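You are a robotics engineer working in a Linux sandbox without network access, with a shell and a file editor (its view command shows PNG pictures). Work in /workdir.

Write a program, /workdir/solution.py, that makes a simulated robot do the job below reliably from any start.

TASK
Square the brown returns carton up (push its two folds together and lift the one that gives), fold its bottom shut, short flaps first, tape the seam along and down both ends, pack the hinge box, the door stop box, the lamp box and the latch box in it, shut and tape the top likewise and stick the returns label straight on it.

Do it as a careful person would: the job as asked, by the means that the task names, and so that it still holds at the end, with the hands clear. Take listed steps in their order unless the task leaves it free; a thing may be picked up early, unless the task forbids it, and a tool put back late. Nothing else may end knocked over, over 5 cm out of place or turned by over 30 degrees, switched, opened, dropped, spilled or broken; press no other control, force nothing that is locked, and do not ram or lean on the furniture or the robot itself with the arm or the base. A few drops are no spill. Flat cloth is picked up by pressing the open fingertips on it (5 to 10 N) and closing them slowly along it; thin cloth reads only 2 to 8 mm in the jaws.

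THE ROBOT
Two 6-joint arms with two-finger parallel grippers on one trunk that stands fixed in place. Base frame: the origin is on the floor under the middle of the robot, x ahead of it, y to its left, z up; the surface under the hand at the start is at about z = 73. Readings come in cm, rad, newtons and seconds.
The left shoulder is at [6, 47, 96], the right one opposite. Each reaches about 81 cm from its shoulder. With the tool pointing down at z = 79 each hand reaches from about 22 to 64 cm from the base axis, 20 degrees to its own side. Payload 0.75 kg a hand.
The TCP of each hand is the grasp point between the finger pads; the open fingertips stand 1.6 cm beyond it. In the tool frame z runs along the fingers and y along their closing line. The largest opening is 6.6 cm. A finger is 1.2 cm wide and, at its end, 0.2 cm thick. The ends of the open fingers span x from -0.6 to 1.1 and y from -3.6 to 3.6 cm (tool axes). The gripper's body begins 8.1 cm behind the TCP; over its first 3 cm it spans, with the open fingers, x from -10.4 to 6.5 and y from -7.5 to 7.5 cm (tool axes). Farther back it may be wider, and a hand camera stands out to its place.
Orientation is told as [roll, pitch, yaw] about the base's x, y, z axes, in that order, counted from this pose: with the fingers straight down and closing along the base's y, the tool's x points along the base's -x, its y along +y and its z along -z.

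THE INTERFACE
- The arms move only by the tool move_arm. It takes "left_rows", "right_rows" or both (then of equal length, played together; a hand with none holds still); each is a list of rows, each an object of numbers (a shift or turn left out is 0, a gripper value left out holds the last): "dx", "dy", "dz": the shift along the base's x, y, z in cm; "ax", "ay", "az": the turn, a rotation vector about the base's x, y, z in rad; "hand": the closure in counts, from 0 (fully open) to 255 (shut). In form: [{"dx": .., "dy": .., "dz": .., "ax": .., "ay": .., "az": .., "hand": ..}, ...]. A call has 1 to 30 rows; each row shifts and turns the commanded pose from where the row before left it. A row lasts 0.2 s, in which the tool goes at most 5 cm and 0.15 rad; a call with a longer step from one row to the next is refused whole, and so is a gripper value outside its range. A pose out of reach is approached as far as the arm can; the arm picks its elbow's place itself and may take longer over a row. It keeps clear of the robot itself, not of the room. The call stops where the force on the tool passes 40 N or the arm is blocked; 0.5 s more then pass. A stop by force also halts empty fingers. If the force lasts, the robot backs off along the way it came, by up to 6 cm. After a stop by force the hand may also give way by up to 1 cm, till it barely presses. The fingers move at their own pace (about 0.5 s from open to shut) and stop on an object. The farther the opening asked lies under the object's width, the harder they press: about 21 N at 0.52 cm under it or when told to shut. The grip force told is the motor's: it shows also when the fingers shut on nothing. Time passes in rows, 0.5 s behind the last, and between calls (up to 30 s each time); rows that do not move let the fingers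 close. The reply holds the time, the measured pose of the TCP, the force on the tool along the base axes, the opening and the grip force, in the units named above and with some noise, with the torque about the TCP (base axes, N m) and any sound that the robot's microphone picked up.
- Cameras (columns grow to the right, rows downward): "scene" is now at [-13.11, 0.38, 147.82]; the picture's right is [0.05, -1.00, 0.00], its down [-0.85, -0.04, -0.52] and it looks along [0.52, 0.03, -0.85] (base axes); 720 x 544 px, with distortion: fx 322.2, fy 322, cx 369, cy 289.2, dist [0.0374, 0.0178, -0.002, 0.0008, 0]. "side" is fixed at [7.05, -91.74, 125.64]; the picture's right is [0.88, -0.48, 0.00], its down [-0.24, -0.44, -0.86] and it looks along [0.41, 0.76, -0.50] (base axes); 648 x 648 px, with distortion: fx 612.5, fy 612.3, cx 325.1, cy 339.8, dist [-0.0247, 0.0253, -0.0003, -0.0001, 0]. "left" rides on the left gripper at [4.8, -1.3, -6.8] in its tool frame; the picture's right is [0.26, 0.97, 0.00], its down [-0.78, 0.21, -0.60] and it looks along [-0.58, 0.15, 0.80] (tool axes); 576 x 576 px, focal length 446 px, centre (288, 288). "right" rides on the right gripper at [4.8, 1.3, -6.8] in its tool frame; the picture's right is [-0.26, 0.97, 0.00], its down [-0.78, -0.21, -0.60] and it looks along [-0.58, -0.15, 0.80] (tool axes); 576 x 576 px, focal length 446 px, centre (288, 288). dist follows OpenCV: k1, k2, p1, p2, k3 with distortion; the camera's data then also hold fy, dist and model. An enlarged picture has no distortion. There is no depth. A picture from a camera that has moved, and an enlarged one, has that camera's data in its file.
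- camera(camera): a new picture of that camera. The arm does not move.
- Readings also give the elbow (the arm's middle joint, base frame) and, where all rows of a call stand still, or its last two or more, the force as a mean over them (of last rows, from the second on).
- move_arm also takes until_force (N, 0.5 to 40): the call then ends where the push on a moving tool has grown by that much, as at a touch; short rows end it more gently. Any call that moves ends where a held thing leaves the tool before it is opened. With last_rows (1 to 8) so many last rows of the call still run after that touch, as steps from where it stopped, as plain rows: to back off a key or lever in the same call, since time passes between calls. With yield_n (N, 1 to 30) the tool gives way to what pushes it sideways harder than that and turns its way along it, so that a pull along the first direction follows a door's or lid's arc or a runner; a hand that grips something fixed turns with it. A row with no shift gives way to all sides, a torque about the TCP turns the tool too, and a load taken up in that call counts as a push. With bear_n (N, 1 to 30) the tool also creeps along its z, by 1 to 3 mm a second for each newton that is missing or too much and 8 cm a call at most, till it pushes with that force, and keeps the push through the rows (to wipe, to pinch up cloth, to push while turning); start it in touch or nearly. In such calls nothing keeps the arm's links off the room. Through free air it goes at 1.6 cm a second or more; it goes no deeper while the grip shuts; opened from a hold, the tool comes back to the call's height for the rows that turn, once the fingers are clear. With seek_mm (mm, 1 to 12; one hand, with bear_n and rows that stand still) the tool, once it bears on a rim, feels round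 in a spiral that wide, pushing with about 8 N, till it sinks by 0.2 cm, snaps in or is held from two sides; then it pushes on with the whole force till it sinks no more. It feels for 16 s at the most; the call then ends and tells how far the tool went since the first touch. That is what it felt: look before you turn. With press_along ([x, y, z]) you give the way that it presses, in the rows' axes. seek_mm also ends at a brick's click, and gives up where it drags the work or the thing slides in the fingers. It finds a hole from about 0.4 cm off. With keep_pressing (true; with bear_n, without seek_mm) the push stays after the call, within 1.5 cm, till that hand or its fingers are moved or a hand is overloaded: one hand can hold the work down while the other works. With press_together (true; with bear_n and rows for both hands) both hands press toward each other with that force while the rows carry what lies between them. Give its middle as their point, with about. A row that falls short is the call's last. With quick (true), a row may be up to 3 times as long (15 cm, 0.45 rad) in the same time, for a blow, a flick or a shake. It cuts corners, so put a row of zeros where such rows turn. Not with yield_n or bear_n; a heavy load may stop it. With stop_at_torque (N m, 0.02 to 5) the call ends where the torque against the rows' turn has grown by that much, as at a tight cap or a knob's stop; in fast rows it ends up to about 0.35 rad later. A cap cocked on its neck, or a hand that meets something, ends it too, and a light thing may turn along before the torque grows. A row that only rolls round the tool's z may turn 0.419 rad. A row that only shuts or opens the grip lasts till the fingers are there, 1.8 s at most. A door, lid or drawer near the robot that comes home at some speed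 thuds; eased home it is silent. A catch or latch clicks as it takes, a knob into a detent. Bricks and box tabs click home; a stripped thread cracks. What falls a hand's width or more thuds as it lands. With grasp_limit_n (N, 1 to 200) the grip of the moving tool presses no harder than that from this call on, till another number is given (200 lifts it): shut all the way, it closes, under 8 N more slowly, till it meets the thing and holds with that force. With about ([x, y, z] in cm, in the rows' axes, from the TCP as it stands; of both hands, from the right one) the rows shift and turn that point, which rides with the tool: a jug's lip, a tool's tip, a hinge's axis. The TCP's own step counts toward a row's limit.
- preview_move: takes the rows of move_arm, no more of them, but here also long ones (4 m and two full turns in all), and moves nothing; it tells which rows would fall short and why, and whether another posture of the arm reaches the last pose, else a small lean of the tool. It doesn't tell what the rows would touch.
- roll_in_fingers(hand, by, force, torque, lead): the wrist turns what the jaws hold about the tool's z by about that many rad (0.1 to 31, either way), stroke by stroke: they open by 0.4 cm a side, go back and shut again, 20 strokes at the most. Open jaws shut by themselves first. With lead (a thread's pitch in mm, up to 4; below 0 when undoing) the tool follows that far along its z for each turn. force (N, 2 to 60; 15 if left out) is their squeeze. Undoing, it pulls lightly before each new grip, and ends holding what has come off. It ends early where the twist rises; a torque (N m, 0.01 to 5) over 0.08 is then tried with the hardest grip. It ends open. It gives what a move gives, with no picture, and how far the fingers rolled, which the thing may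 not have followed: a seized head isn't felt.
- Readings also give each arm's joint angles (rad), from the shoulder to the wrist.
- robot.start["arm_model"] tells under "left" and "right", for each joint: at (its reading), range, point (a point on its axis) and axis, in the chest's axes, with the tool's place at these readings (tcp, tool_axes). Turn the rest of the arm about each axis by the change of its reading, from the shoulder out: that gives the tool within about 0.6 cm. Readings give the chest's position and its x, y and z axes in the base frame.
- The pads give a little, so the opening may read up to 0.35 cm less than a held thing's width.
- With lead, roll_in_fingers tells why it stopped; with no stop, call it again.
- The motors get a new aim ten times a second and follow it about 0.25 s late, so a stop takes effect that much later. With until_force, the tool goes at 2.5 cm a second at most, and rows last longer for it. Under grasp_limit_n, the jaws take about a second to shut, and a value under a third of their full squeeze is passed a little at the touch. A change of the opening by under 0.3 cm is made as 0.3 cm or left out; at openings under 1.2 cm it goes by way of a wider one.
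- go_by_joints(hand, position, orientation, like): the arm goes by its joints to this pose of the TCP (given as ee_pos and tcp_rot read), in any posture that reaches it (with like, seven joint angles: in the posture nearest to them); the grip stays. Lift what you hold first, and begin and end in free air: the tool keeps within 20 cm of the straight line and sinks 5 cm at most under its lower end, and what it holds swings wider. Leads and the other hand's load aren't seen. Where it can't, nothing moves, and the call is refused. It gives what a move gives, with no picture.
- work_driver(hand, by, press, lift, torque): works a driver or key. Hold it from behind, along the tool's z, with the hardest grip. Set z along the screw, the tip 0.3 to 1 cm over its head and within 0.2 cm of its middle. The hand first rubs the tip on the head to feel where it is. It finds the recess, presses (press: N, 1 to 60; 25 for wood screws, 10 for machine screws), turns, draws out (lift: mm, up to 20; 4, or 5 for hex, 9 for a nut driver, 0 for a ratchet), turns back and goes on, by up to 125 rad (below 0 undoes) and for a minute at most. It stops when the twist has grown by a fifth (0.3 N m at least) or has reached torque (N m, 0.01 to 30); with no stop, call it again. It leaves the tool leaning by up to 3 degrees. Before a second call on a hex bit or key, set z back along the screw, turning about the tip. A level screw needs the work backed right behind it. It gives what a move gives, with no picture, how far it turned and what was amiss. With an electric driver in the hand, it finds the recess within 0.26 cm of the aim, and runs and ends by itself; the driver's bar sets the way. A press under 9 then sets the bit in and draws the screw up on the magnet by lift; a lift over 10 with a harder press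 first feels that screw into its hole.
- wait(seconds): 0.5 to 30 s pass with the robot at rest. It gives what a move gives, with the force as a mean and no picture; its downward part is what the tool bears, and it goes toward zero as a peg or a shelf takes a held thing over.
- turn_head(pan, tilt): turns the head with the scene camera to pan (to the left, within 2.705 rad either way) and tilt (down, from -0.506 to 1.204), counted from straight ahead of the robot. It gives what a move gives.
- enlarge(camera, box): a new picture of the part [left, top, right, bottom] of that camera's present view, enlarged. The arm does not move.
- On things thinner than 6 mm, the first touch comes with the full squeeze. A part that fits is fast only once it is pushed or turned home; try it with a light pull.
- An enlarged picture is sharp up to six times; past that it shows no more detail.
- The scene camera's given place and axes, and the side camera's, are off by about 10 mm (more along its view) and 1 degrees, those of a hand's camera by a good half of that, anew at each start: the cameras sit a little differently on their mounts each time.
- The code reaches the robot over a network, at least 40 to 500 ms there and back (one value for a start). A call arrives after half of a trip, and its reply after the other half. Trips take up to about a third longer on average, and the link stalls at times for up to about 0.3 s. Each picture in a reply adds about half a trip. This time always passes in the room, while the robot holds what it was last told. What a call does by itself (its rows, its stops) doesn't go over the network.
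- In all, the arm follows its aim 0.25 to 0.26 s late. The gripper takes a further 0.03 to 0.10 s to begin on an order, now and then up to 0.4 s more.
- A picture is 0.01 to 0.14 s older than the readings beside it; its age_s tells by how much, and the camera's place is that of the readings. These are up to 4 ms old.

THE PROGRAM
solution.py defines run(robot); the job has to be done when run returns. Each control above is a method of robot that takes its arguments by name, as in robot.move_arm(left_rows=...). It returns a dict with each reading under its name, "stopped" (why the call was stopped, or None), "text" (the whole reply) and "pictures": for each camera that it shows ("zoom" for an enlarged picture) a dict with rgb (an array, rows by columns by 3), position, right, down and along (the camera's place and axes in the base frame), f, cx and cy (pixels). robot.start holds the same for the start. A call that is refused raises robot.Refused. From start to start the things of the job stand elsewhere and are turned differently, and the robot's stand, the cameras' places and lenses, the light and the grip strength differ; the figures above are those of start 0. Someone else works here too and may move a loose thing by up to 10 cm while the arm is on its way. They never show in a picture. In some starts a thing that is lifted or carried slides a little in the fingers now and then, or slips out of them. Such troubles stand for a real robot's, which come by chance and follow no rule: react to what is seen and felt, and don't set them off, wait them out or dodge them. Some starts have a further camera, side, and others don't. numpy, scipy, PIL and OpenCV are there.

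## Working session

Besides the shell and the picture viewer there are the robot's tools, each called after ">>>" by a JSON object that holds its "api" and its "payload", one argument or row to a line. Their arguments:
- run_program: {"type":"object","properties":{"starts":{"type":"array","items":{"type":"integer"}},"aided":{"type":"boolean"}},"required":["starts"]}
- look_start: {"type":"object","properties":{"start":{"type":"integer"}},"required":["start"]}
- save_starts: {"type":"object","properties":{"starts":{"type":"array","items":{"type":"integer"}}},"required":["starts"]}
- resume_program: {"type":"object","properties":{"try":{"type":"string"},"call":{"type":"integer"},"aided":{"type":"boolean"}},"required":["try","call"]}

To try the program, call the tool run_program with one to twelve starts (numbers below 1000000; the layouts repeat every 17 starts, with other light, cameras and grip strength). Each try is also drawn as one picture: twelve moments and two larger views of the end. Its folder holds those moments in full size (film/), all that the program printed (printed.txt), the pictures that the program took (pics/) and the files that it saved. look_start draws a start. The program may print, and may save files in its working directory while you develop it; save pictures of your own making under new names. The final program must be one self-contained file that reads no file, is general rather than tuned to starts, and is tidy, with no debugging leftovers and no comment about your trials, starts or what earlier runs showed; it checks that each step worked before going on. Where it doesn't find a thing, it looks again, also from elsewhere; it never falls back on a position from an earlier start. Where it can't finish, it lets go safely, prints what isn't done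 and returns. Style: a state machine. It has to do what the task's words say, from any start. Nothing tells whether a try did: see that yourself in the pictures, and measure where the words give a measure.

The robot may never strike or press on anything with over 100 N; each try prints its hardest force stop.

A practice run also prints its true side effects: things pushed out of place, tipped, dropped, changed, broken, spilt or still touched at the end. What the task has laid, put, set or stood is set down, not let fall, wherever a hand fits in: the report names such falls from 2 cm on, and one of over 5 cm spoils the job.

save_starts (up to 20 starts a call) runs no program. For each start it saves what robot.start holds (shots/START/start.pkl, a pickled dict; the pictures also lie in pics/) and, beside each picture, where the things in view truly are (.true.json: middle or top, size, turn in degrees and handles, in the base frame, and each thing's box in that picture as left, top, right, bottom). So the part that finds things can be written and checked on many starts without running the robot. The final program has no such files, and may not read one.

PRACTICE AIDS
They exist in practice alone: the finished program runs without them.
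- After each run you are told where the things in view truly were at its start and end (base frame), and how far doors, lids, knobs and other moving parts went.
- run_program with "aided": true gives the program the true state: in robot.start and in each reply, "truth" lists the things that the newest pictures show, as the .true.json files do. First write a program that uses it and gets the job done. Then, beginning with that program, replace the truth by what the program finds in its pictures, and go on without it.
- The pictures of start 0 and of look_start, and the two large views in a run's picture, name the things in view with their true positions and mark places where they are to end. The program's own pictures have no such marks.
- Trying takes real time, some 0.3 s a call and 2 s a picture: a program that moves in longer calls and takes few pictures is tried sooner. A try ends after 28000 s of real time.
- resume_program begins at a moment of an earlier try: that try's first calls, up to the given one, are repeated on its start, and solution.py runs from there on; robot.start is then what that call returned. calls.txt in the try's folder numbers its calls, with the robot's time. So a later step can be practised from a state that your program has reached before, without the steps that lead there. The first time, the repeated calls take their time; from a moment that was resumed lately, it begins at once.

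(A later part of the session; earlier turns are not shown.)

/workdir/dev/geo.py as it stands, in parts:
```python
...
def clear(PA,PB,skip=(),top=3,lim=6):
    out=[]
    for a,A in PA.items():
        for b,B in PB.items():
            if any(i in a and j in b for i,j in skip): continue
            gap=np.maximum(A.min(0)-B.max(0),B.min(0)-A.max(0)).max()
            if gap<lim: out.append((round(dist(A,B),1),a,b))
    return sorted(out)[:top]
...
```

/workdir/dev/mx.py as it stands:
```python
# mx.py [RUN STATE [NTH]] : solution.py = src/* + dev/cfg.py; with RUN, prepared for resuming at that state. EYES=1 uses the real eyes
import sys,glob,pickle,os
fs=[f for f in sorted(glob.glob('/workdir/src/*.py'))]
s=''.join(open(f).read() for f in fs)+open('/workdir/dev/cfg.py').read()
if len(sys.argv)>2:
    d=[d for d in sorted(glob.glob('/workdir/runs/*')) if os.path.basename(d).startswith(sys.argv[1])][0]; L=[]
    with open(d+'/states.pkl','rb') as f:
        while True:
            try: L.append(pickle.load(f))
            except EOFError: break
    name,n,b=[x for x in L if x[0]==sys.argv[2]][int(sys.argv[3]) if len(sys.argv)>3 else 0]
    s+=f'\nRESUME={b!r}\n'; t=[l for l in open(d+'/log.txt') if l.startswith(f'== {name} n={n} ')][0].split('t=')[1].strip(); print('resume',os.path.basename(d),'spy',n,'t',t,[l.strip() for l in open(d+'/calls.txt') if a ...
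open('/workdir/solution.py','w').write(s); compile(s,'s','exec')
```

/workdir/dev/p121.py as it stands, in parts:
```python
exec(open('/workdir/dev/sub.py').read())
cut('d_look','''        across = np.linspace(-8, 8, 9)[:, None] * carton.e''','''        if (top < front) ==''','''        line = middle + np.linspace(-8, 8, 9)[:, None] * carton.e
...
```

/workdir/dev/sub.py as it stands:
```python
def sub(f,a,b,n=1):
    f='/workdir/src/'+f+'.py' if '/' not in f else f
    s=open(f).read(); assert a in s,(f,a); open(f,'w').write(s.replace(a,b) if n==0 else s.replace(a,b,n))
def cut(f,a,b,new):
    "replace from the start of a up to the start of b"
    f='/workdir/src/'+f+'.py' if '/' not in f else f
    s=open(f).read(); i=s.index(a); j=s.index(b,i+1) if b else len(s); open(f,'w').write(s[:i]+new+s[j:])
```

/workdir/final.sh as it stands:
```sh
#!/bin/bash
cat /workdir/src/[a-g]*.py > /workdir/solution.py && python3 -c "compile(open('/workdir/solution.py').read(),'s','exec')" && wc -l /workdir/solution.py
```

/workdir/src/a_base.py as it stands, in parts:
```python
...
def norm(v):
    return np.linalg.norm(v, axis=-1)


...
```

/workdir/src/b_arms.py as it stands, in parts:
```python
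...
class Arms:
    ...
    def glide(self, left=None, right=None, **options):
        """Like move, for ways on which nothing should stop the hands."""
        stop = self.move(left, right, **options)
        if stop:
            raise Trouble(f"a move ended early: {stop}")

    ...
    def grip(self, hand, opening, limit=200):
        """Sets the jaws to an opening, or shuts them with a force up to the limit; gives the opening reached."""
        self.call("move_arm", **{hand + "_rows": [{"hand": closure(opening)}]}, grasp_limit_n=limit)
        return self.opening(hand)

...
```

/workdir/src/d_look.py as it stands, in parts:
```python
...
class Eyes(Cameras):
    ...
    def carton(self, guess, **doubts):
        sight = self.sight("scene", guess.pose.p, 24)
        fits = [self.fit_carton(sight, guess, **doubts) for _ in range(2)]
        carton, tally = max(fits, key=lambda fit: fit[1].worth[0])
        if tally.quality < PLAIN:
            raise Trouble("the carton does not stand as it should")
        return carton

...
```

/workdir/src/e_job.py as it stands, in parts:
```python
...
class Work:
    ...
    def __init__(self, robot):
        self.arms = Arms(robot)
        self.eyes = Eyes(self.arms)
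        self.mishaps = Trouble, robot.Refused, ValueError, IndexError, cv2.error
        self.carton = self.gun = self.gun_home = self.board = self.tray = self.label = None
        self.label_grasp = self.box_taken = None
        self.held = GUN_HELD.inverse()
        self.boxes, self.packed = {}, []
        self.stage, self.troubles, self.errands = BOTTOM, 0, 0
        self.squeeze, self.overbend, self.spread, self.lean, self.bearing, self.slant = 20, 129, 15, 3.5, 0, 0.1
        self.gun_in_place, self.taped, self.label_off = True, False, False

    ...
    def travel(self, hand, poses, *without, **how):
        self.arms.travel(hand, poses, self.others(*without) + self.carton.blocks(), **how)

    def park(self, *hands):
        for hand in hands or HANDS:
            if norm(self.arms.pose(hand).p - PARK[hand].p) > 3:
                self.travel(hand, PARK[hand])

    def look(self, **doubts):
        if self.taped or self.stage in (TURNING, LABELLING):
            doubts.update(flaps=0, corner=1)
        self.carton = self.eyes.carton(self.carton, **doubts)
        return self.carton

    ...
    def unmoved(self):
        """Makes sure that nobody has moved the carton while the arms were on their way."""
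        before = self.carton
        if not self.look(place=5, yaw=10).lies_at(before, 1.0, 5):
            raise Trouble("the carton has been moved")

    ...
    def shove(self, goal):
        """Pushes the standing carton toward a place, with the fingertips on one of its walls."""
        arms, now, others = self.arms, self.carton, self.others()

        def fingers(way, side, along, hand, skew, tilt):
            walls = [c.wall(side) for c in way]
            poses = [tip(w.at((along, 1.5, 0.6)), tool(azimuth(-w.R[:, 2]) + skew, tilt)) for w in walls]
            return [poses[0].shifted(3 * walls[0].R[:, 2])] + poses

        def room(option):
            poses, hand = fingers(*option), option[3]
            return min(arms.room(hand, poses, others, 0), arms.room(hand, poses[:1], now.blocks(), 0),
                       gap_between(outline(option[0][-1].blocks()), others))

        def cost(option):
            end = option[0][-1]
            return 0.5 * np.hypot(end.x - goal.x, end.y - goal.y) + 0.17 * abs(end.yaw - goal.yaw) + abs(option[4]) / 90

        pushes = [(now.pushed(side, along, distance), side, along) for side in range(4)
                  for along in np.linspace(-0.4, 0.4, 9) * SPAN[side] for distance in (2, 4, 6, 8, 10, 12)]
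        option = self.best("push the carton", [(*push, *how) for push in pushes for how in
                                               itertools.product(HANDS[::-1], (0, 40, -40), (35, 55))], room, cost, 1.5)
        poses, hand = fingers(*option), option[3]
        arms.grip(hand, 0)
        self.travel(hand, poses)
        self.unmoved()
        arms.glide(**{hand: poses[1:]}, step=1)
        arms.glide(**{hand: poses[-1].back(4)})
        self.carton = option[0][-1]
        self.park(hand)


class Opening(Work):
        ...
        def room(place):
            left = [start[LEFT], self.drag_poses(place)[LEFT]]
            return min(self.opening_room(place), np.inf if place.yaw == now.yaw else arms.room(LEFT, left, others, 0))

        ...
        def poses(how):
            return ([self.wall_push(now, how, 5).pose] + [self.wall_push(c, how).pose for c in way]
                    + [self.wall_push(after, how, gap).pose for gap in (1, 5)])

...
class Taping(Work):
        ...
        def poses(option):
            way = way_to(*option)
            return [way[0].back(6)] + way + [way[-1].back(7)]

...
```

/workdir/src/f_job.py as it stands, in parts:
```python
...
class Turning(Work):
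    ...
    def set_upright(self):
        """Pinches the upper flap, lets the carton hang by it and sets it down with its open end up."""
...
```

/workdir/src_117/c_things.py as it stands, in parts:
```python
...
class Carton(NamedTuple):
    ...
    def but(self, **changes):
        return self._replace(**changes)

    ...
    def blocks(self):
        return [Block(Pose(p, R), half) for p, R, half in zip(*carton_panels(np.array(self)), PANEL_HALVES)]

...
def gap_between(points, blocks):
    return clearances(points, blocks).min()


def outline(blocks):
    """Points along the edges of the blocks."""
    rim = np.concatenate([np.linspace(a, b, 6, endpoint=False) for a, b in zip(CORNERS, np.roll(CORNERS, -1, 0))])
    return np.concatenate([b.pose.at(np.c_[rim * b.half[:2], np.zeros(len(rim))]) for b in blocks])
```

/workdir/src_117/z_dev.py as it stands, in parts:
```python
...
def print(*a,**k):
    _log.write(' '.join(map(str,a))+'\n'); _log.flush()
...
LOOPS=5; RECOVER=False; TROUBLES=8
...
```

>>> {"api": "resume_program", "payload": {
  "try": "104_start12",
  "call": 710,
  "aided": true
}}

```text
start 12: the program crashed; ended at 1194 s after 19 calls; force stops 0; side effects: none; picture: runs/118_start12/film.png
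truly, at the start (base frame, cm): brown returns carton middle [45.7, -17.2, 73.2], turned -96.0 degrees; hinge box middle [32.2, 16.0, 74.9], turned -99.0 degrees; brown returns carton inside top [41.3, -16.7, 81.8], turned -96.0 degrees; door stop box middle [30.6, 5.9, 75.4], turned -99.0 degrees; lamp box middle [39.9, 14.8, 76.3], turned -99.0 degrees; latch box middle [38.5, 4.7, 75.1], turned -99.0 degrees; returns label middle [54.4, 10.2, 80.5], turned -107.0 degrees; spares tray middle [35.3, 10.3, 73.6], turned -99.0 degrees; label feeder middle [56.9, 9.4, 76.7], turned -107.0 degrees; brown returns carton left bottom flap middle [37.2, -12.7, 73.9], turned to 0.0 degrees (shut 90.0, open 0.0); brown returns carton back bottom flap middle [34.6, -33.0, 74.2], turned to 0.0 degrees (shut 90.0, open 0.0); brown returns carton left wall middle [46.1, -13.7, 73.9], turned to 2.0 degrees (shut 90.0, open 0.0); brown returns carton front bottom flap middle [36.4, -16.2, 73.2], turned to 0.0 degrees (shut 90.0, open 0.0); brown returns carton back wall middle [43.9, -34.1, 74.2], turned to 178.0 degrees (shut 90.0, open 0.0); brown returns carton left top flap middle [55.1, -14.7, 73.9], turned to 0.0 degrees (shut 90.0, open 0.0); brown returns carton back top flap middle [53.2, -35.1, 74.2], turned to 0.0 degrees (shut 90.0, open 0.0)
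truly, at the end (base frame, cm): brown returns carton middle [44.8, -24.1, 78.2], turned -56.0 degrees; hinge box middle [32.2, 16.0, 74.9], turned -99.0 degrees; brown returns carton inside top [37.6, -28.9, 73.8], turned -56.0 degrees; door stop box middle [30.6, 5.9, 75.4], turned -99.0 degrees; lamp box middle [39.9, 14.8, 76.3], turned -99.0 degrees; latch box middle [38.5, 4.7, 75.1], turned -99.0 degrees; returns label middle [54.4, 10.2, 80.5], turned -107.0 degrees; brown returns carton back top flap middle [30.1, -33.3, 87.6], turned to 0.9 degrees (shut 90.0, open 0.0); brown returns carton back wall middle [30.1, -33.3, 78.2], turned to 88.0 degrees (shut 90.0, open 0.0); brown returns carton back bottom flap middle [33.6, -30.9, 73.2], turned to 90.1 degrees (shut 90.0, open 0.0); brown returns carton left top flap middle [30.5, -18.6, 87.2], turned to -1.1 degrees (shut 90.0, open 0.0); brown returns carton left wall middle [30.6, -18.6, 78.2], turned to 92.0 degrees (shut 90.0, open 0.0); brown returns carton left bottom flap middle [32.9, -22.3, 73.6], turned to 89.9 degrees (shut 90.0, open 0.0); brown returns carton right bottom flap middle [42.0, -35.1, 73.6], turned to 89.9 degrees (shut 90.0, open 0.0); brown returns carton front bottom flap middle [41.2, -26.5, 73.2], turned to 90.1 degrees (shut 90.0, open 0.0); brown returns carton right top flap middle [44.3, -38.7, 87.2], turned to 0.7 degrees (shut 90.0, open 0.0)
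truly, parts that move: brown returns carton left bottom flap turns from 90 (shut) to 0 (open) degrees: 0 at the start, 0 to 102.6 on the way, 89.9 at the end; brown returns carton back bottom flap turns from 90 (shut) to 0 (open) degrees: 0 at the start, -11.9 to 90.3 on the way, 90.1 at the end; brown returns carton left wall turns from 90 (shut) to 0 (open) degrees: 2 at the start, 2 to 135 on the way, 92 at the end; brown returns carton front bottom flap turns from 90 (shut) to 0 (open) degrees: 0 at the start, -0.9 to 90.3 on the way, 90.1 at the end; brown returns carton back wall turns from 90 (shut) to 0 (open) degrees: 178 at the start, 45 to 178 on the way, 88 at the end; brown returns carton left top flap turns from 90 (shut) to 0 (open) degrees: 0 at the start, -1.4 to 0.1 on the way, -1.1 at the end; brown returns carton back top flap turns from 90 (shut) to 0 (open) degrees: 0 at the start, -1.2 to 4.4 on the way, 0.9 at the end; brown returns carton front top flap turns from 90 (shut) to 0 (open) degrees: 0 at the start, -2.9 to 4.5 on the way, -1.5 at the end
Traceback (most recent call last):
  File "solution.py", line 3045, in run
    raise RuntimeError('development build')
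RuntimeError: development build
```

```bash
cd /workdir; cut -c1-220 runs/118_start12/log.txt | head -40; cat runs/118_start12/printed.txt | head
```

```text
== pack n=710 t=1173.4
    carton n=711 (37.2,-28.6) yaw -56 roll -0 th 88.5 N3 F-2 L1 R-1  q0.76 
   ! refused go_by_joints it found no way there; nothing moved
   ! refused go_by_joints it found no way there; nothing moved
   ! refused go_by_joints it found no way there; nothing moved
   ! refused go_by_joints it found no way there; nothing moved
   ! refused go_by_joints it found no way there; nothing moved
   ! refused go_by_joints it found no way there; nothing moved
FAILED   File "solution.py", line 1591, in travel
    self.arms.travel(hand, poses, self.others(*without) + self.carton.blocks(), **how)
    ~~~~~~~~~~~~~~~~^^^^^^^^^^^^^^^^^^^^^^^^^^^^^^^^^^^^^^^^^^^^^^^^^^^^^^^^^^^^^^^^^^
  File "solution.py", line 585, in travel
    self.go_to(hand, goals, blocks, gently)
    ~~~~~~~~~~^^^^^^^^^^^^^^^^^^^^^^^^^^^^^
  File "solution.py", line 597, in go_to
    raise Trouble(f"the {hand} arm has no free way to {forward(hand, goal).p.round()}")
<run_path>.Trouble: the right arm has no free way to [ 21. -28.  81.]

   n=723 t=1193.0 l p[ 26.8  49.9 100.9] err[0.2 0.1 0.1] P[0. 0. 0.] F[ 0.1 -1.4 -0.8] w3.99
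   n=723 t=1193.0 r p[ 21.5 -32.2  83.5] err[-0.   0.1  0. ] P[0. 0. 0.] F[ 3.1  2.6 -1.3] w0.0
Traceback (most recent call last):
  File "solution.py", line 3045, in run
    raise RuntimeError('development build')
RuntimeError: development build
```

```bash
cd /workdir && cat > dev/p122.py <<'EOF'
exec(open('/workdir/dev/sub.py').read())
sub('e_job','''            poses, hand = fingers(*option), option[3]
            return min(arms.room(hand, poses, others, 0), arms.room(hand, poses[:1], now.blocks(), 0),
                       gap_between(outline(option[0][-1].blocks()), others))
''','''            poses, hand = fingers(*option), option[3]
            if any(norm(poses[0].p - place) < 3 for place in self.barred):
                return -99
            return min(arms.room(hand, poses, others, 0), arms.room(hand, poses[:1], now.blocks(), 0),
                       gap_between(outline(option[0][-1].blocks()), others))
''')
sub('e_job','''        arms.grip(hand, 0)
        self.travel(hand, poses)
        self.unmoved()
        arms.glide(**{hand: poses[1:]}, step=1)
''','''        arms.grip(hand, 0)
        self.barred.append(poses[0].p)
        self.travel(hand, poses)
        self.barred.clear()
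        self.unmoved()
        arms.glide(**{hand: poses[1:]}, step=1)
''')
sub('e_job','''        self.boxes, self.packed = {}, []
''','''        self.boxes, self.packed, self.barred = {}, [], []
''')
sub('e_job','''        """Pushes the standing carton toward a place, with the fingertips on one of its walls."""
''','''        """Pushes the standing carton toward a place, with the fingertips on one of its walls.

        A place that the hand has not got to stays barred till the next push.
        """
''')
EOF
python3 dev/p122.py && python3 dev/names.py
cat > dev/cfg.py <<'EOF'
STOP=lambda n,j: n in('stow','hand_over'); LOOPS=14; RECOVER=True; TROUBLES=4
_once=[0]
def _sh(job,x,n):
    for i in range(n):
        try: job.shove(job.carton.but(x=x,yaw=-85))
        except Trouble as t: print(t); job.park()
        job.look(place=5,yaw=10); print('B',job.carton[:3])
def _h(job):
    if _once[0]: return
    _once[0]=1
    job.look(place=3,yaw=8)
    _sh(job,45,2)
    c=job.carton
    job.carton=c.but(roll=90,x=c.x+4.2)
    print('next',job.set_upright().__name__,job.carton)
    _sh(job,55,2)
HOOK={'pack':_h}
EOF
python3 dev/mx.py 104_start12 pack 0
```

```text
undefined set() {'_replace'}
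unused ['run']
long [] 2913
resume 104_start12 spy 710 t 1173.2 ['709 1173.2 s go_by_joints', '710 1173.4 s enlarge']
```

>>> {"api": "resume_program", "payload": {
  "try": "104_start12",
  "call": 710,
  "aided": true
}}

```text
start 12: the program crashed; ended at 1286 s after 69 calls; force stops 0; side effects: none; picture: runs/119_start12/film.png
truly, at the start (base frame, cm): brown returns carton middle [45.7, -17.2, 73.2], turned -96.0 degrees; hinge box middle [32.2, 16.0, 74.9], turned -99.0 degrees; brown returns carton inside top [41.3, -16.7, 81.8], turned -96.0 degrees; door stop box middle [30.6, 5.9, 75.4], turned -99.0 degrees; lamp box middle [39.9, 14.8, 76.3], turned -99.0 degrees; latch box middle [38.5, 4.7, 75.1], turned -99.0 degrees; returns label middle [54.4, 10.2, 80.5], turned -107.0 degrees; spares tray middle [35.3, 10.3, 73.6], turned -99.0 degrees; label feeder middle [56.9, 9.4, 76.7], turned -107.0 degrees; brown returns carton left bottom flap middle [37.2, -12.7, 73.9], turned to 0.0 degrees (shut 90.0, open 0.0); brown returns carton back bottom flap middle [34.6, -33.0, 74.2], turned to 0.0 degrees (shut 90.0, open 0.0); brown returns carton left wall middle [46.1, -13.7, 73.9], turned to 2.0 degrees (shut 90.0, open 0.0); brown returns carton front bottom flap middle [36.4, -16.2, 73.2], turned to 0.0 degrees (shut 90.0, open 0.0); brown returns carton back wall middle [43.9, -34.1, 74.2], turned to 178.0 degrees (shut 90.0, open 0.0); brown returns carton left top flap middle [55.1, -14.7, 73.9], turned to 0.0 degrees (shut 90.0, open 0.0); brown returns carton back top flap middle [53.2, -35.1, 74.2], turned to 0.0 degrees (shut 90.0, open 0.0)
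truly, at the end (base frame, cm): brown returns carton middle [46.3, -23.5, 78.2], turned -57.0 degrees; hinge box middle [32.2, 16.0, 74.9], turned -99.0 degrees; brown returns carton inside top [39.1, -28.2, 73.8], turned -57.0 degrees; door stop box middle [30.6, 5.9, 75.4], turned -99.0 degrees; lamp box middle [39.9, 14.8, 76.3], turned -99.0 degrees; latch box middle [38.5, 4.7, 75.1], turned -99.0 degrees; returns label middle [54.4, 10.2, 80.5], turned -107.0 degrees; brown returns carton back top flap middle [31.5, -32.4, 87.6], turned to 0.9 degrees (shut 90.0, open 0.0); brown returns carton right top flap middle [45.5, -38.1, 87.2], turned to 0.7 degrees (shut 90.0, open 0.0); brown returns carton back wall middle [31.5, -32.5, 78.2], turned to 88.0 degrees (shut 90.0, open 0.0); blue tape gun middle [43.3, -65.0, 75.9], turned 5.0 degrees; brown returns carton right wall middle [45.5, -38.2, 78.2], turned to 92.0 degrees (shut 90.0, open 0.0); brown returns carton right bottom flap middle [43.3, -34.5, 73.6], turned to 89.8 degrees (shut 90.0, open 0.0); brown returns carton back bottom flap middle [35.1, -30.1, 73.2], turned to 90.1 degrees (shut 90.0, open 0.0); brown returns carton front top flap middle [46.4, -23.5, 87.6], turned to -1.3 degrees (shut 90.0, open 0.0); brown returns carton left top flap middle [32.2, -17.7, 87.2], turned to -1.1 degrees (shut 90.0, open 0.0)
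truly, parts that move: brown returns carton left bottom flap turns from 90 (shut) to 0 (open) degrees: 0 at the start, 0 to 89.9 on the way, 89.8 at the end; brown returns carton back bottom flap turns from 90 (shut) to 0 (open) degrees: 0 at the start, 0 to 90.1 on the way, 90.1 at the end; brown returns carton left wall turns from 90 (shut) to 0 (open) degrees: 2 at the start, 2 to 92 on the way, 92 at the end; brown returns carton front bottom flap turns from 90 (shut) to 0 (open) degrees: 0 at the start, 0 to 90.1 on the way, 90.1 at the end; brown returns carton back wall turns from 90 (shut) to 0 (open) degrees: 178 at the start, 88 to 178 on the way, 88 at the end; brown returns carton left top flap turns from 90 (shut) to 0 (open) degrees: 0 at the start, -1.1 to 0 on the way, -1.1 at the end; brown returns carton back top flap turns from 90 (shut) to 0 (open) degrees: 0 at the start, 0 to 0.9 on the way, 0.9 at the end; brown returns carton right top flap turns from 90 (shut) to 0 (open) degrees: 0.7 at the start, 0.7 to 0.7 on the way, 0.7 at the end
Traceback (most recent call last):
  File "solution.py", line 3052, in run
    raise RuntimeError('development build')
RuntimeError: development build
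```

```bash
cd /workdir; cut -c1-200 runs/119_start12/log.txt | head -60
```

```text
== pack n=710 t=1173.4
    carton n=711 (37.2,-28.6) yaw -56 roll -0 th 88.5 N3 F-2 L1 R-1  q0.76 
   ! refused go_by_joints it found no way there; nothing moved
   ! refused go_by_joints it found no way there; nothing moved
   ! refused go_by_joints it found no way there; nothing moved
   ! refused go_by_joints it found no way there; nothing moved
   ! refused go_by_joints it found no way there; nothing moved
   ! refused go_by_joints it found no way there; nothing moved
the right arm has no free way to [ 21. -28.  81.]
    carton n=722 (37.2,-28.6) yaw -56 roll -0 th 88.5 N3 F-2 L1 R-1  q0.76 
B (np.float64(37.19979228597619), np.float64(-28.611163418742294), np.float64(-55.97077684871601))
    carton n=727 (37.2,-28.6) yaw -56 roll -0 th 88.3 N3 F-2 L2 R-1  q0.71 
    carton n=733 (45.8,-22.9) yaw -70 roll -0 th 88.3 N3 F-3 L2 R-1  q0.75 
B (np.float64(45.774605850184024), np.float64(-22.889936405980986), np.float64(-70.37294381973682))
    carton n=734 (50.5,-21.9) yaw -71 roll 86 th 88.4 N-0 F-1 L-6 R5  q0.62 ERR (4.5 1.0 -0.6 86.3 0.4 -0.9 0.0 0.0 4.2) up -0.1
    carton n=736 (45.8,-22.9) yaw -70 roll 0 th 88.0 N4 F-3 L1 R-1  q0.74 
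next pack Carton(x=np.float64(45.82273937663072), y=np.float64(-22.90848295960043), yaw=np.float64(-70.11652646085403), roll=np.float64(0.0), corner=np.float64(88.0361331454718), near=np.float64(3.566
    carton n=741 (45.9,-22.9) yaw -71 roll 0 th 88.5 N3 F-3 L1 R-1  q0.73 
    carton n=747 (50.3,-21.7) yaw -87 roll 0 th 88.0 N4 F-3 L1 R-0  q0.81 
B (np.float64(50.31606754064576), np.float64(-21.681930455928686), np.float64(-86.64603274944145))
    carton n=751 (50.3,-21.6) yaw -87 roll 0 th 87.7 N5 F-3 L1 R-0  q0.82 
    carton n=756 (50.2,-20.2) yaw -90 roll 0 th 88.0 N5 F-4 L1 R-0  q0.78 
B (np.float64(50.16808348723756), np.float64(-20.225332303550825), np.float64(-89.60208230093019))
    carton n=757 (50.2,-20.3) yaw -90 roll 0 th 88.2 N4 F-3 L1 R1  q0.76 
== take_far_flap n=757 t=1259.4
    carton n=761 (50.2,-20.3) yaw -89 roll 0 th 88.4 N4 F-3 L-0 R1  q0.78 
== pinch_far_flap n=764 t=1270.5
== square_up n=765 t=1271.7
    carton n=769 (38.6,-27.8) yaw -57 roll 0 th 88.9 N4 F-3 L2 R-1  q0.74 
== pack n=771 t=1284.2
    carton n=772 (38.7,-27.9) yaw -57 roll 0 th 88.3 N3 F-3 L2 R-1  q0.75 
    see n=773 scene hinge box (32.1 16.0 73.4) -99 moved 0.0 q0.82 a26/33 err (-0.1 0.0 0.4)
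== hand_over n=773 t=1284.2
```

```bash
cd /workdir && rm -rf src_120 && cp -r src src_120 && ./final.sh && python3 dev/names.py && grep -c "development" solution.py
```

```text
2912 /workdir/solution.py
undefined set() {'_replace'}
unused ['run']
long [] 2913
0
```

>>> {"api": "run_program", "payload": {
  "starts": [68,69,70,71,72,73,74,75,76,77,78,79],
  "aided": false
}}

```text
start 68: the program ran to its end; ended at 1221 s after 829 calls; force stops 0; side effects: none; picture: runs/120_start68/film.png
truly, at the start (base frame, cm): hinge box middle [30.6, 16.3, 74.9], turned -87.0 degrees; brown returns carton inside top [33.5, -22.6, 81.8], turned -76.0 degrees; door stop box middle [31.1, 6.1, 75.4], turned -87.0 degrees; lamp box middle [38.4, 16.7, 76.3], turned -87.0 degrees; latch box middle [39.1, 6.6, 75.1], turned -87.0 degrees; returns label middle [50.4, 1.5, 80.5], turned -61.0 degrees; spares tray middle [34.9, 11.3, 73.6], turned -87.0 degrees; label feeder middle [52.7, 2.8, 76.7], turned -61.0 degrees; brown returns carton back wall middle [41.9, -38.1, 74.2], turned to 178.0 degrees (shut 90.0, open 0.0); brown returns carton back top flap middle [51.0, -35.8, 74.2], turned to 0.0 degrees (shut 90.0, open 0.0); brown returns carton right wall middle [42.7, -41.5, 73.5], turned to 2.0 degrees (shut 90.0, open 0.0); brown returns carton right top flap middle [51.4, -39.4, 73.5], turned to -0.0 degrees (shut 90.0, open 0.0); brown returns carton back bottom flap middle [32.7, -40.3, 74.2], turned to 0.0 degrees (shut 90.0, open 0.0); brown returns carton right bottom flap middle [33.9, -43.6, 73.5], turned to -0.0 degrees (shut 90.0, open 0.0); brown returns carton front top flap middle [47.0, -19.3, 73.2], turned to 0.0 degrees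 (shut 90.0, open 0.0); brown returns carton left wall middle [37.0, -18.1, 73.9], turned to 2.0 degrees (shut 90.0, open 0.0)
truly, at the end (base frame, cm): brown returns carton middle [45.2, -16.8, 78.2], turned -59.0 degrees; hinge box middle [40.4, -20.2, 75.0], turned 122.0 degrees; brown returns carton inside top [37.7, -21.2, 73.8], turned -59.0 degrees; door stop box middle [36.4, -14.1, 75.7], turned -58.0 degrees; lamp box middle [31.3, -17.4, 76.6], turned 126.0 degrees; latch box middle [34.9, -23.4, 75.2], turned -59.0 degrees; returns label middle [33.8, -22.5, 83.5], turned -150.0 degrees; blue tape gun middle [43.4, -65.3, 75.9], turned 17.0 degrees; brown returns carton right top flap middle [41.7, -28.0, 82.9], turned to 90.0 degrees (shut 90.0, open 0.0); brown returns carton back top flap middle [34.0, -23.5, 83.3], turned to 90.3 degrees (shut 90.0, open 0.0); brown returns carton right wall middle [43.9, -31.7, 78.2], turned to 89.8 degrees (shut 90.0, open 0.0); brown returns carton back wall middle [30.2, -25.7, 78.2], turned to 90.2 degrees (shut 90.0, open 0.0); brown returns carton right bottom flap middle [41.7, -28.0, 73.5], turned to 89.7 degrees (shut 90.0, open 0.0); brown returns carton front top flap middle [41.4, -19.0, 83.3], turned to 90.2 degrees (shut 90.0, open 0.0); brown returns carton back bottom flap middle [34.0, -23.5, 73.2], turned to 90.0 degrees (shut 90.0, open 0.0); brown returns carton left top flap middle [33.7, -14.5, 82.9], turned to 90.0 degrees (shut 90.0, open 0.0)
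truly, parts that move: brown returns carton back wall turns from 90 (shut) to 0 (open) degrees: 178 at the start, 48 to 178 on the way, 90.2 at the end; brown returns carton back top flap turns from 90 (shut) to 0 (open) degrees: 0 at the start, -7.8 to 90.3 on the way, 90.3 at the end; brown returns carton right wall turns from 90 (shut) to 0 (open) degrees: 2 at the start, 2 to 132 on the way, 89.8 at the end; brown returns carton right top flap turns from 90 (shut) to 0 (open) degrees: -0 at the start, -0.7 to 161.3 on the way, 90 at the end; brown returns carton back bottom flap turns from 90 (shut) to 0 (open) degrees: 0 at the start, -28.9 to 90.4 on the way, 90 at the end; brown returns carton right bottom flap turns from 90 (shut) to 0 (open) degrees: -0 at the start, -0.1 to 160.6 on the way, 89.7 at the end; brown returns carton front top flap turns from 90 (shut) to 0 (open) degrees: 0 at the start, -3.2 to 90.3 on the way, 90.2 at the end; brown returns carton left wall turns from 90 (shut) to 0 (open) degrees: 2 at the start, 2 to 132 on the way, 89.8 at the end

start 69: the program ran to its end; ended at 1481 s after 1030 calls; force stops 0; side effects: none; picture: runs/120_start69/film.png
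truly, at the start (base frame, cm): brown returns carton middle [37.9, -13.5, 73.2], turned -93.0 degrees; hinge box middle [38.2, 7.6, 74.9], turned 83.0 degrees; brown returns carton inside top [33.5, -13.2, 81.8], turned -93.0 degrees; door stop box middle [39.4, 17.7, 75.4], turned 83.0 degrees; lamp box middle [30.4, 8.5, 76.3], turned 83.0 degrees; latch box middle [31.4, 18.7, 75.1], turned 83.0 degrees; returns label middle [50.9, 8.3, 80.5], turned -104.0 degrees; spares tray middle [34.8, 13.2, 73.6], turned 83.0 degrees; brown returns carton left wall middle [38.1, -10.0, 73.9], turned to 2.0 degrees (shut 90.0, open 0.0); label feeder middle [53.4, 7.6, 76.7], turned -104.0 degrees; brown returns carton left top flap middle [47.1, -10.4, 73.9], turned to 0.0 degrees (shut 90.0, open 0.0); brown returns carton front top flap middle [47.3, -14.0, 73.2], turned to 0.0 degrees (shut 90.0, open 0.0); brown returns carton left bottom flap middle [29.1, -9.5, 73.9], turned to 0.0 degrees (shut 90.0, open 0.0); brown returns carton front bottom flap middle [28.6, -13.0, 73.2], turned to 0.0 degrees (shut 90.0, open 0.0); brown returns carton back wall middle [37.0, -30.4, 74.2], turned to 178.0 degrees (shut 90.0, open 0.0); brown returns carton back top flap middle [46.4, -30.9, 74.2], turned to 0.0 degrees (shut 90.0, open 0.0)
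truly, at the end (base frame, cm): hinge box middle [40.2, -21.1, 75.0], turned 124.0 degrees; brown returns carton inside top [37.6, -22.5, 73.8], turned -56.0 degrees; door stop box middle [36.0, -15.0, 75.7], turned 124.0 degrees; lamp box middle [30.8, -18.7, 76.6], turned 125.0 degrees; latch box middle [35.0, -24.8, 75.2], turned -55.0 degrees; returns label middle [33.7, -23.8, 83.5], turned -145.0 degrees; blue tape gun middle [44.3, -58.0, 75.9], turned 3.0 degrees; brown returns carton right top flap middle [42.0, -28.7, 82.9], turned to 90.0 degrees (shut 90.0, open 0.0); brown returns carton back top flap middle [33.7, -24.5, 83.3], turned to 90.2 degrees (shut 90.0, open 0.0); brown returns carton back wall middle [30.1, -26.9, 78.2], turned to 88.1 degrees (shut 90.0, open 0.0); brown returns carton right wall middle [44.3, -32.3, 78.2], turned to 91.9 degrees (shut 90.0, open 0.0); brown returns carton right bottom flap middle [42.0, -28.7, 73.5], turned to 89.7 degrees (shut 90.0, open 0.0); brown returns carton front top flap middle [41.2, -20.0, 83.3], turned to 90.2 degrees (shut 90.0, open 0.0); brown returns carton back bottom flap middle [33.7, -24.5, 73.2], turned to 90.0 degrees (shut 90.0, open 0.0); brown returns carton left top flap middle [32.9, -15.8, 82.9], turned to 89.9 degrees (shut 90.0, open 0.0)
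truly, parts that move: brown returns carton left wall turns from 90 (shut) to 0 (open) degrees: 2 at the start, 2 to 135 on the way, 91.9 at the end; brown returns carton left top flap turns from 90 (shut) to 0 (open) degrees: 0 at the start, -1.4 to 105 on the way, 89.9 at the end; brown returns carton front top flap turns from 90 (shut) to 0 (open) degrees: 0 at the start, -3.6 to 90.3 on the way, 90.2 at the end; brown returns carton left bottom flap turns from 90 (shut) to 0 (open) degrees: 0 at the start, 0 to 114.2 on the way, 89.7 at the end; brown returns carton front bottom flap turns from 90 (shut) to 0 (open) degrees: 0 at the start, -0.4 to 90.3 on the way, 90 at the end; brown returns carton back wall turns from 90 (shut) to 0 (open) degrees: 178 at the start, 45 to 178 on the way, 88.1 at the end; brown returns carton back top flap turns from 90 (shut) to 0 (open) degrees: 0 at the start, -7.6 to 90.3 on the way, 90.2 at the end; brown returns carton back bottom flap turns from 90 (shut) to 0 (open) degrees: 0 at the start, -12.4 to 90.6 on the way, 90 at the end
open_up: the carton has not opened
open_up: the carton has not opened
open_up: the carton has not opened
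open_up: the carton has not opened
open_up: the carton has not opened

start 70: the program ran to its end; ended at 1216 s after 872 calls; force stops 0; side effects: none; picture: runs/120_start70/film.png
truly, at the start (base frame, cm): hinge box middle [29.4, 10.7, 74.9], turned 3.0 degrees; brown returns carton inside top [32.9, -9.1, 81.8], turned -93.0 degrees; door stop box middle [39.6, 11.2, 75.4], turned 3.0 degrees; lamp box middle [29.0, 18.5, 76.3], turned 3.0 degrees; latch box middle [39.2, 19.2, 75.1], turned 3.0 degrees; returns label middle [52.4, 18.9, 80.5], turned -77.0 degrees; label feeder middle [54.9, 19.4, 76.7], turned -77.0 degrees; brown returns carton left wall middle [37.6, -5.9, 73.9], turned to 2.0 degrees (shut 90.0, open 0.0); brown returns carton left bottom flap middle [28.6, -5.4, 73.9], turned to 0.0 degrees (shut 90.0, open 0.0); brown returns carton front bottom flap middle [28.0, -8.9, 73.2], turned to 0.0 degrees (shut 90.0, open 0.0); spares tray middle [34.4, 15.0, 73.6], turned 3.0 degrees; brown returns carton left top flap middle [46.6, -6.3, 73.9], turned to 0.0 degrees (shut 90.0, open 0.0); brown returns carton front top flap middle [46.8, -9.9, 73.2], turned to 0.0 degrees (shut 90.0, open 0.0); brown returns carton back wall middle [36.5, -26.3, 74.2], turned to 178.0 degrees (shut 90.0, open 0.0); brown returns carton back bottom flap middle [27.1, -25.8, 74.2], turned to 0.0 degrees (shut 90.0, open 0.0); brown returns carton back top flap middle [45.9, -26.8, 74.2], turned to 0.0 degrees (shut 90.0, open 0.0)
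truly, at the end (base frame, cm): hinge box middle [39.5, -20.9, 74.8], turned 119.0 degrees; brown returns carton inside top [37.0, -21.9, 73.8], turned -61.0 degrees; door stop box middle [36.3, -15.1, 75.7], turned -58.0 degrees; lamp box middle [30.3, -18.2, 76.6], turned -60.0 degrees; latch box middle [34.1, -24.5, 75.2], turned -62.0 degrees; returns label middle [33.8, -22.9, 83.5], turned -151.0 degrees; blue tape gun middle [43.5, -52.7, 75.9], turned 8.0 degrees; brown returns carton right top flap middle [40.9, -28.9, 82.9], turned to 89.9 degrees (shut 90.0, open 0.0); brown returns carton back top flap middle [33.4, -24.3, 83.3], turned to 90.2 degrees (shut 90.0, open 0.0); brown returns carton right wall middle [43.0, -32.7, 78.2], turned to 88.9 degrees (shut 90.0, open 0.0); brown returns carton back wall middle [29.6, -26.4, 78.2], turned to 91.1 degrees (shut 90.0, open 0.0); brown returns carton front top flap middle [40.8, -19.8, 83.3], turned to 90.2 degrees (shut 90.0, open 0.0); brown returns carton back bottom flap middle [33.4, -24.3, 73.2], turned to 90.0 degrees (shut 90.0, open 0.0); brown returns carton left top flap middle [33.3, -15.1, 82.9], turned to 89.9 degrees (shut 90.0, open 0.0)
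truly, parts that move: brown returns carton left wall turns from 90 (shut) to 0 (open) degrees: 2 at the start, 2 to 135 on the way, 88.9 at the end; brown returns carton left bottom flap turns from 90 (shut) to 0 (open) degrees: 0 at the start, -0.1 to 102.3 on the way, 89.7 at the end; brown returns carton front bottom flap turns from 90 (shut) to 0 (open) degrees: 0 at the start, -0.7 to 90.3 on the way, 90 at the end; brown returns carton left top flap turns from 90 (shut) to 0 (open) degrees: 0 at the start, -2 to 96.6 on the way, 89.9 at the end; brown returns carton front top flap turns from 90 (shut) to 0 (open) degrees: 0 at the start, -5.3 to 90.3 on the way, 90.2 at the end; brown returns carton back wall turns from 90 (shut) to 0 (open) degrees: 178 at the start, 45 to 178 on the way, 91.1 at the end; brown returns carton back bottom flap turns from 90 (shut) to 0 (open) degrees: 0 at the start, -14.1 to 90.3 on the way, 90 at the end; brown returns carton back top flap turns from 90 (shut) to 0 (open) degrees: 0 at the start, -4.7 to 90.3 on the way, 90.2 at the end
fetch_gun: a move ended early: stopped in row 10 (right hand): the held thing left the tool; the commanded pose is now the measured one

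start 71: the program ran to its end; ended at 1295 s after 886 calls; force stops 0; side effects: none; picture: runs/120_start71/film.png
truly, at the start (base frame, cm): brown returns carton middle [47.0, -21.8, 73.2], turned -90.0 degrees; hinge box middle [32.9, 17.4, 74.9], turned -71.0 degrees; brown returns carton inside top [42.5, -21.8, 81.8], turned -90.0 degrees; door stop box middle [36.2, 7.8, 75.4], turned -71.0 degrees; lamp box middle [40.3, 19.9, 76.3], turned -71.0 degrees; latch box middle [43.8, 10.3, 75.1], turned -71.0 degrees; returns label middle [56.9, 5.7, 80.5], turned -90.0 degrees; brown returns carton front bottom flap middle [37.6, -21.8, 73.2], turned to 0.0 degrees (shut 90.0, open 0.0); brown returns carton left bottom flap middle [38.0, -18.3, 73.9], turned to 0.0 degrees (shut 90.0, open 0.0); brown returns carton back bottom flap middle [37.6, -38.8, 74.2], turned to 0.0 degrees (shut 90.0, open 0.0); brown returns carton left wall middle [47.0, -18.3, 73.9], turned to 2.0 degrees (shut 90.0, open 0.0); brown returns carton back wall middle [47.0, -38.8, 74.2], turned to 178.0 degrees (shut 90.0, open 0.0); brown returns carton right bottom flap middle [38.0, -42.3, 73.5], turned to -0.0 degrees (shut 90.0, open 0.0); brown returns carton right wall middle [47.0, -42.3, 73.5], turned to 2.0 degrees (shut 90.0, open 0.0); brown returns carton left top flap middle [56.0, -18.3, 73.9], turned to 0.0 degrees (shut 90.0, open 0.0); brown returns carton front top flap middle [56.4, -21.8, 73.2], turned to 0.0 degrees (shut 90.0, open 0.0)
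truly, at the end (base frame, cm): brown returns carton middle [45.6, -16.1, 78.2], turned -56.0 degrees; hinge box middle [41.2, -19.5, 74.8], turned -56.0 degrees; brown returns carton inside top [38.4, -21.0, 73.8], turned -56.0 degrees; door stop box middle [37.0, -14.1, 75.7], turned 130.0 degrees; lamp box middle [32.0, -17.4, 76.6], turned -53.0 degrees; latch box middle [35.7, -23.2, 75.0], turned -56.0 degrees; returns label middle [34.6, -22.4, 83.5], turned -146.0 degrees; brown returns carton right top flap middle [42.7, -27.5, 82.9], turned to 90.0 degrees (shut 90.0, open 0.0); brown returns carton back top flap middle [34.8, -23.4, 83.3], turned to 90.2 degrees (shut 90.0, open 0.0); brown returns carton back wall middle [31.2, -25.8, 78.2], turned to 90.2 degrees (shut 90.0, open 0.0); blue tape gun middle [49.0, -66.4, 75.9], turned 10.0 degrees; brown returns carton right wall middle [45.1, -31.1, 78.2], turned to 89.8 degrees (shut 90.0, open 0.0); brown returns carton right bottom flap middle [42.7, -27.5, 73.5], turned to 89.7 degrees (shut 90.0, open 0.0); brown returns carton back bottom flap middle [34.8, -23.4, 73.2], turned to 90.0 degrees (shut 90.0, open 0.0); brown returns carton front top flap middle [42.0, -18.5, 83.3], turned to 90.2 degrees (shut 90.0, open 0.0); brown returns carton left top flap middle [34.0, -14.4, 82.9], turned to 89.9 degrees (shut 90.0, open 0.0)
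truly, parts that move: brown returns carton front bottom flap turns from 90 (shut) to 0 (open) degrees: 0 at the start, 0 to 90.3 on the way, 90 at the end; brown returns carton left bottom flap turns from 90 (shut) to 0 (open) degrees: 0 at the start, -0.1 to 101.3 on the way, 89.7 at the end; brown returns carton back bottom flap turns from 90 (shut) to 0 (open) degrees: 0 at the start, -14 to 90.3 on the way, 90 at the end; brown returns carton left wall turns from 90 (shut) to 0 (open) degrees: 2 at the start, 2 to 135 on the way, 89.8 at the end; brown returns carton back wall turns from 90 (shut) to 0 (open) degrees: 178 at the start, 45 to 178 on the way, 90.2 at the end; brown returns carton right bottom flap turns from 90 (shut) to 0 (open) degrees: -0 at the start, -0.1 to 158 on the way, 89.7 at the end; brown returns carton right wall turns from 90 (shut) to 0 (open) degrees: 2 at the start, 2 to 135 on the way, 89.8 at the end; brown returns carton left top flap turns from 90 (shut) to 0 (open) degrees: 0 at the start, -1.4 to 99.9 on the way, 89.9 at the end
open_up: the right hand finds nothing to press on

start 72: the program ran to its end; ended at 1208 s after 827 calls; force stops 0; side effects: none; picture: runs/120_start72/film.png
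truly, at the start (base frame, cm): brown returns carton middle [46.1, -14.3, 73.2], turned -106.0 degrees; hinge box middle [29.7, 10.4, 74.9], turned 8.0 degrees; brown returns carton inside top [41.8, -13.1, 81.8], turned -106.0 degrees; door stop box middle [39.8, 11.8, 75.4], turned 8.0 degrees; lamp box middle [28.6, 18.1, 76.3], turned 8.0 degrees; latch box middle [38.7, 19.7, 75.1], turned 8.0 degrees; returns label middle [52.4, 7.9, 80.5], turned -78.0 degrees; spares tray middle [34.3, 15.1, 73.6], turned 8.0 degrees; brown returns carton left bottom flap middle [38.4, -8.5, 73.9], turned to 0.0 degrees (shut 90.0, open 0.0); brown returns carton front bottom flap middle [37.1, -11.7, 73.2], turned to 0.0 degrees (shut 90.0, open 0.0); label feeder middle [55.0, 8.4, 76.7], turned -78.0 degrees; brown returns carton back bottom flap middle [32.5, -28.1, 74.2], turned to 0.0 degrees (shut 90.0, open 0.0); brown returns carton left wall middle [47.1, -10.9, 73.9], turned to 2.0 degrees (shut 90.0, open 0.0); brown returns carton back wall middle [41.5, -30.6, 74.2], turned to 178.0 degrees (shut 90.0, open 0.0); brown returns carton left top flap middle [55.7, -13.3, 73.9], turned to 0.0 degrees (shut 90.0, open 0.0)
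truly, at the end (base frame, cm): brown returns carton middle [45.1, -18.3, 78.2], turned -59.0 degrees; hinge box middle [40.1, -21.6, 74.8], turned 123.0 degrees; brown returns carton inside top [37.6, -22.8, 73.8], turned -59.0 degrees; door stop box middle [37.1, -15.7, 75.7], turned -53.0 degrees; lamp box middle [31.2, -18.7, 76.6], turned -55.0 degrees; latch box middle [34.7, -25.0, 75.2], turned -57.0 degrees; returns label middle [33.9, -24.2, 83.5], turned -148.0 degrees; blue tape gun middle [44.7, -60.4, 75.9], turned 0.0 degrees; brown returns carton right top flap middle [41.7, -29.6, 82.9], turned to 89.9 degrees (shut 90.0, open 0.0); brown returns carton back top flap middle [33.9, -25.1, 83.3], turned to 90.2 degrees (shut 90.0, open 0.0); brown returns carton right wall middle [43.9, -33.3, 78.2], turned to 89.8 degrees (shut 90.0, open 0.0); brown returns carton back wall middle [30.2, -27.3, 78.2], turned to 90.2 degrees (shut 90.0, open 0.0); brown returns carton front top flap middle [41.4, -20.5, 83.3], turned to 90.2 degrees (shut 90.0, open 0.0); brown returns carton back bottom flap middle [33.9, -25.1, 73.2], turned to 90.0 degrees (shut 90.0, open 0.0); brown returns carton left top flap middle [33.6, -16.1, 82.9], turned to 89.9 degrees (shut 90.0, open 0.0)
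truly, parts that move: brown returns carton left bottom flap turns from 90 (shut) to 0 (open) degrees: 0 at the start, 0 to 101.8 on the way, 89.7 at the end; brown returns carton front bottom flap turns from 90 (shut) to 0 (open) degrees: 0 at the start, -0.4 to 90.3 on the way, 90 at the end; brown returns carton back bottom flap turns from 90 (shut) to 0 (open) degrees: 0 at the start, -16.6 to 90.3 on the way, 90 at the end; brown returns carton left wall turns from 90 (shut) to 0 (open) degrees: 2 at the start, 2 to 135 on the way, 89.8 at the end; brown returns carton back wall turns from 90 (shut) to 0 (open) degrees: 178 at the start, 45 to 178 on the way, 90.2 at the end; brown returns carton left top flap turns from 90 (shut) to 0 (open) degrees: 0 at the start, -1.6 to 95.9 on the way, 89.9 at the end; brown returns carton back top flap turns from 90 (shut) to 0 (open) degrees: 0 at the start, -1.2 to 90.3 on the way, 90.2 at the end; brown returns carton front top flap turns from 90 (shut) to 0 (open) degrees: 0 at the start, -2.9 to 90.4 on the way, 90.2 at the end
open_up: the carton has not opened

start 73: the program ran to its end; ended at 610 s after 473 calls; force stops 0; side effects: none; picture: runs/120_start73/film.png
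truly, at the start (base frame, cm): brown returns carton middle [46.9, -21.0, 73.2], turned -90.0 degrees; hinge box middle [36.1, 9.9, 74.9], turned 12.0 degrees; brown returns carton inside top [42.4, -21.0, 81.8], turned -90.0 degrees; door stop box middle [46.1, 12.0, 75.4], turned 12.0 degrees; lamp box middle [34.5, 17.5, 76.3], turned 12.0 degrees; latch box middle [44.5, 19.8, 75.1], turned 12.0 degrees; returns label middle [59.0, 9.5, 80.5], turned -65.0 degrees; brown returns carton left bottom flap middle [37.9, -17.6, 73.9], turned to 0.0 degrees (shut 90.0, open 0.0); brown returns carton front bottom flap middle [37.5, -21.1, 73.2], turned to 0.0 degrees (shut 90.0, open 0.0); brown returns carton back bottom flap middle [37.6, -38.1, 74.2], turned to 0.0 degrees (shut 90.0, open 0.0); spares tray middle [40.4, 14.9, 73.6], turned 12.0 degrees; brown returns carton left wall middle [46.9, -17.5, 73.9], turned to 2.0 degrees (shut 90.0, open 0.0); brown returns carton right bottom flap middle [38.0, -41.6, 73.5], turned to -0.0 degrees (shut 90.0, open 0.0); brown returns carton back wall middle [47.0, -38.0, 74.2], turned to 178.0 degrees (shut 90.0, open 0.0); brown returns carton right wall middle [47.0, -41.5, 73.5], turned to 2.0 degrees (shut 90.0, open 0.0); brown returns carton left top flap middle [55.9, -17.5, 73.9], turned to 0.0 degrees (shut 90.0, open 0.0)
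truly, at the end (base frame, cm): hinge box middle [36.1, 9.9, 74.9], turned 12.0 degrees; brown returns carton inside top [39.9, -14.5, 81.8], turned -89.0 degrees; door stop box middle [46.1, 12.0, 75.4], turned 12.0 degrees; lamp box middle [34.5, 17.5, 76.3], turned 12.0 degrees; latch box middle [44.5, 19.8, 75.1], turned 12.0 degrees; returns label middle [59.0, 9.5, 80.5], turned -65.0 degrees; brown returns carton right bottom flap middle [35.6, -35.0, 73.5], turned to -0.1 degrees (shut 90.0, open 0.0); blue tape gun middle [48.0, -57.4, 75.9], turned 1.0 degrees; brown returns carton back bottom flap middle [35.1, -31.5, 74.1], turned to 0.4 degrees (shut 90.0, open 0.0); brown returns carton right wall middle [44.5, -34.9, 73.5], turned to 2.0 degrees (shut 90.0, open 0.0); brown returns carton back wall middle [44.5, -31.4, 74.2], turned to 178.0 degrees (shut 90.0, open 0.0); brown returns carton back top flap middle [53.9, -31.3, 74.1], turned to 0.4 degrees (shut 90.0, open 0.0)
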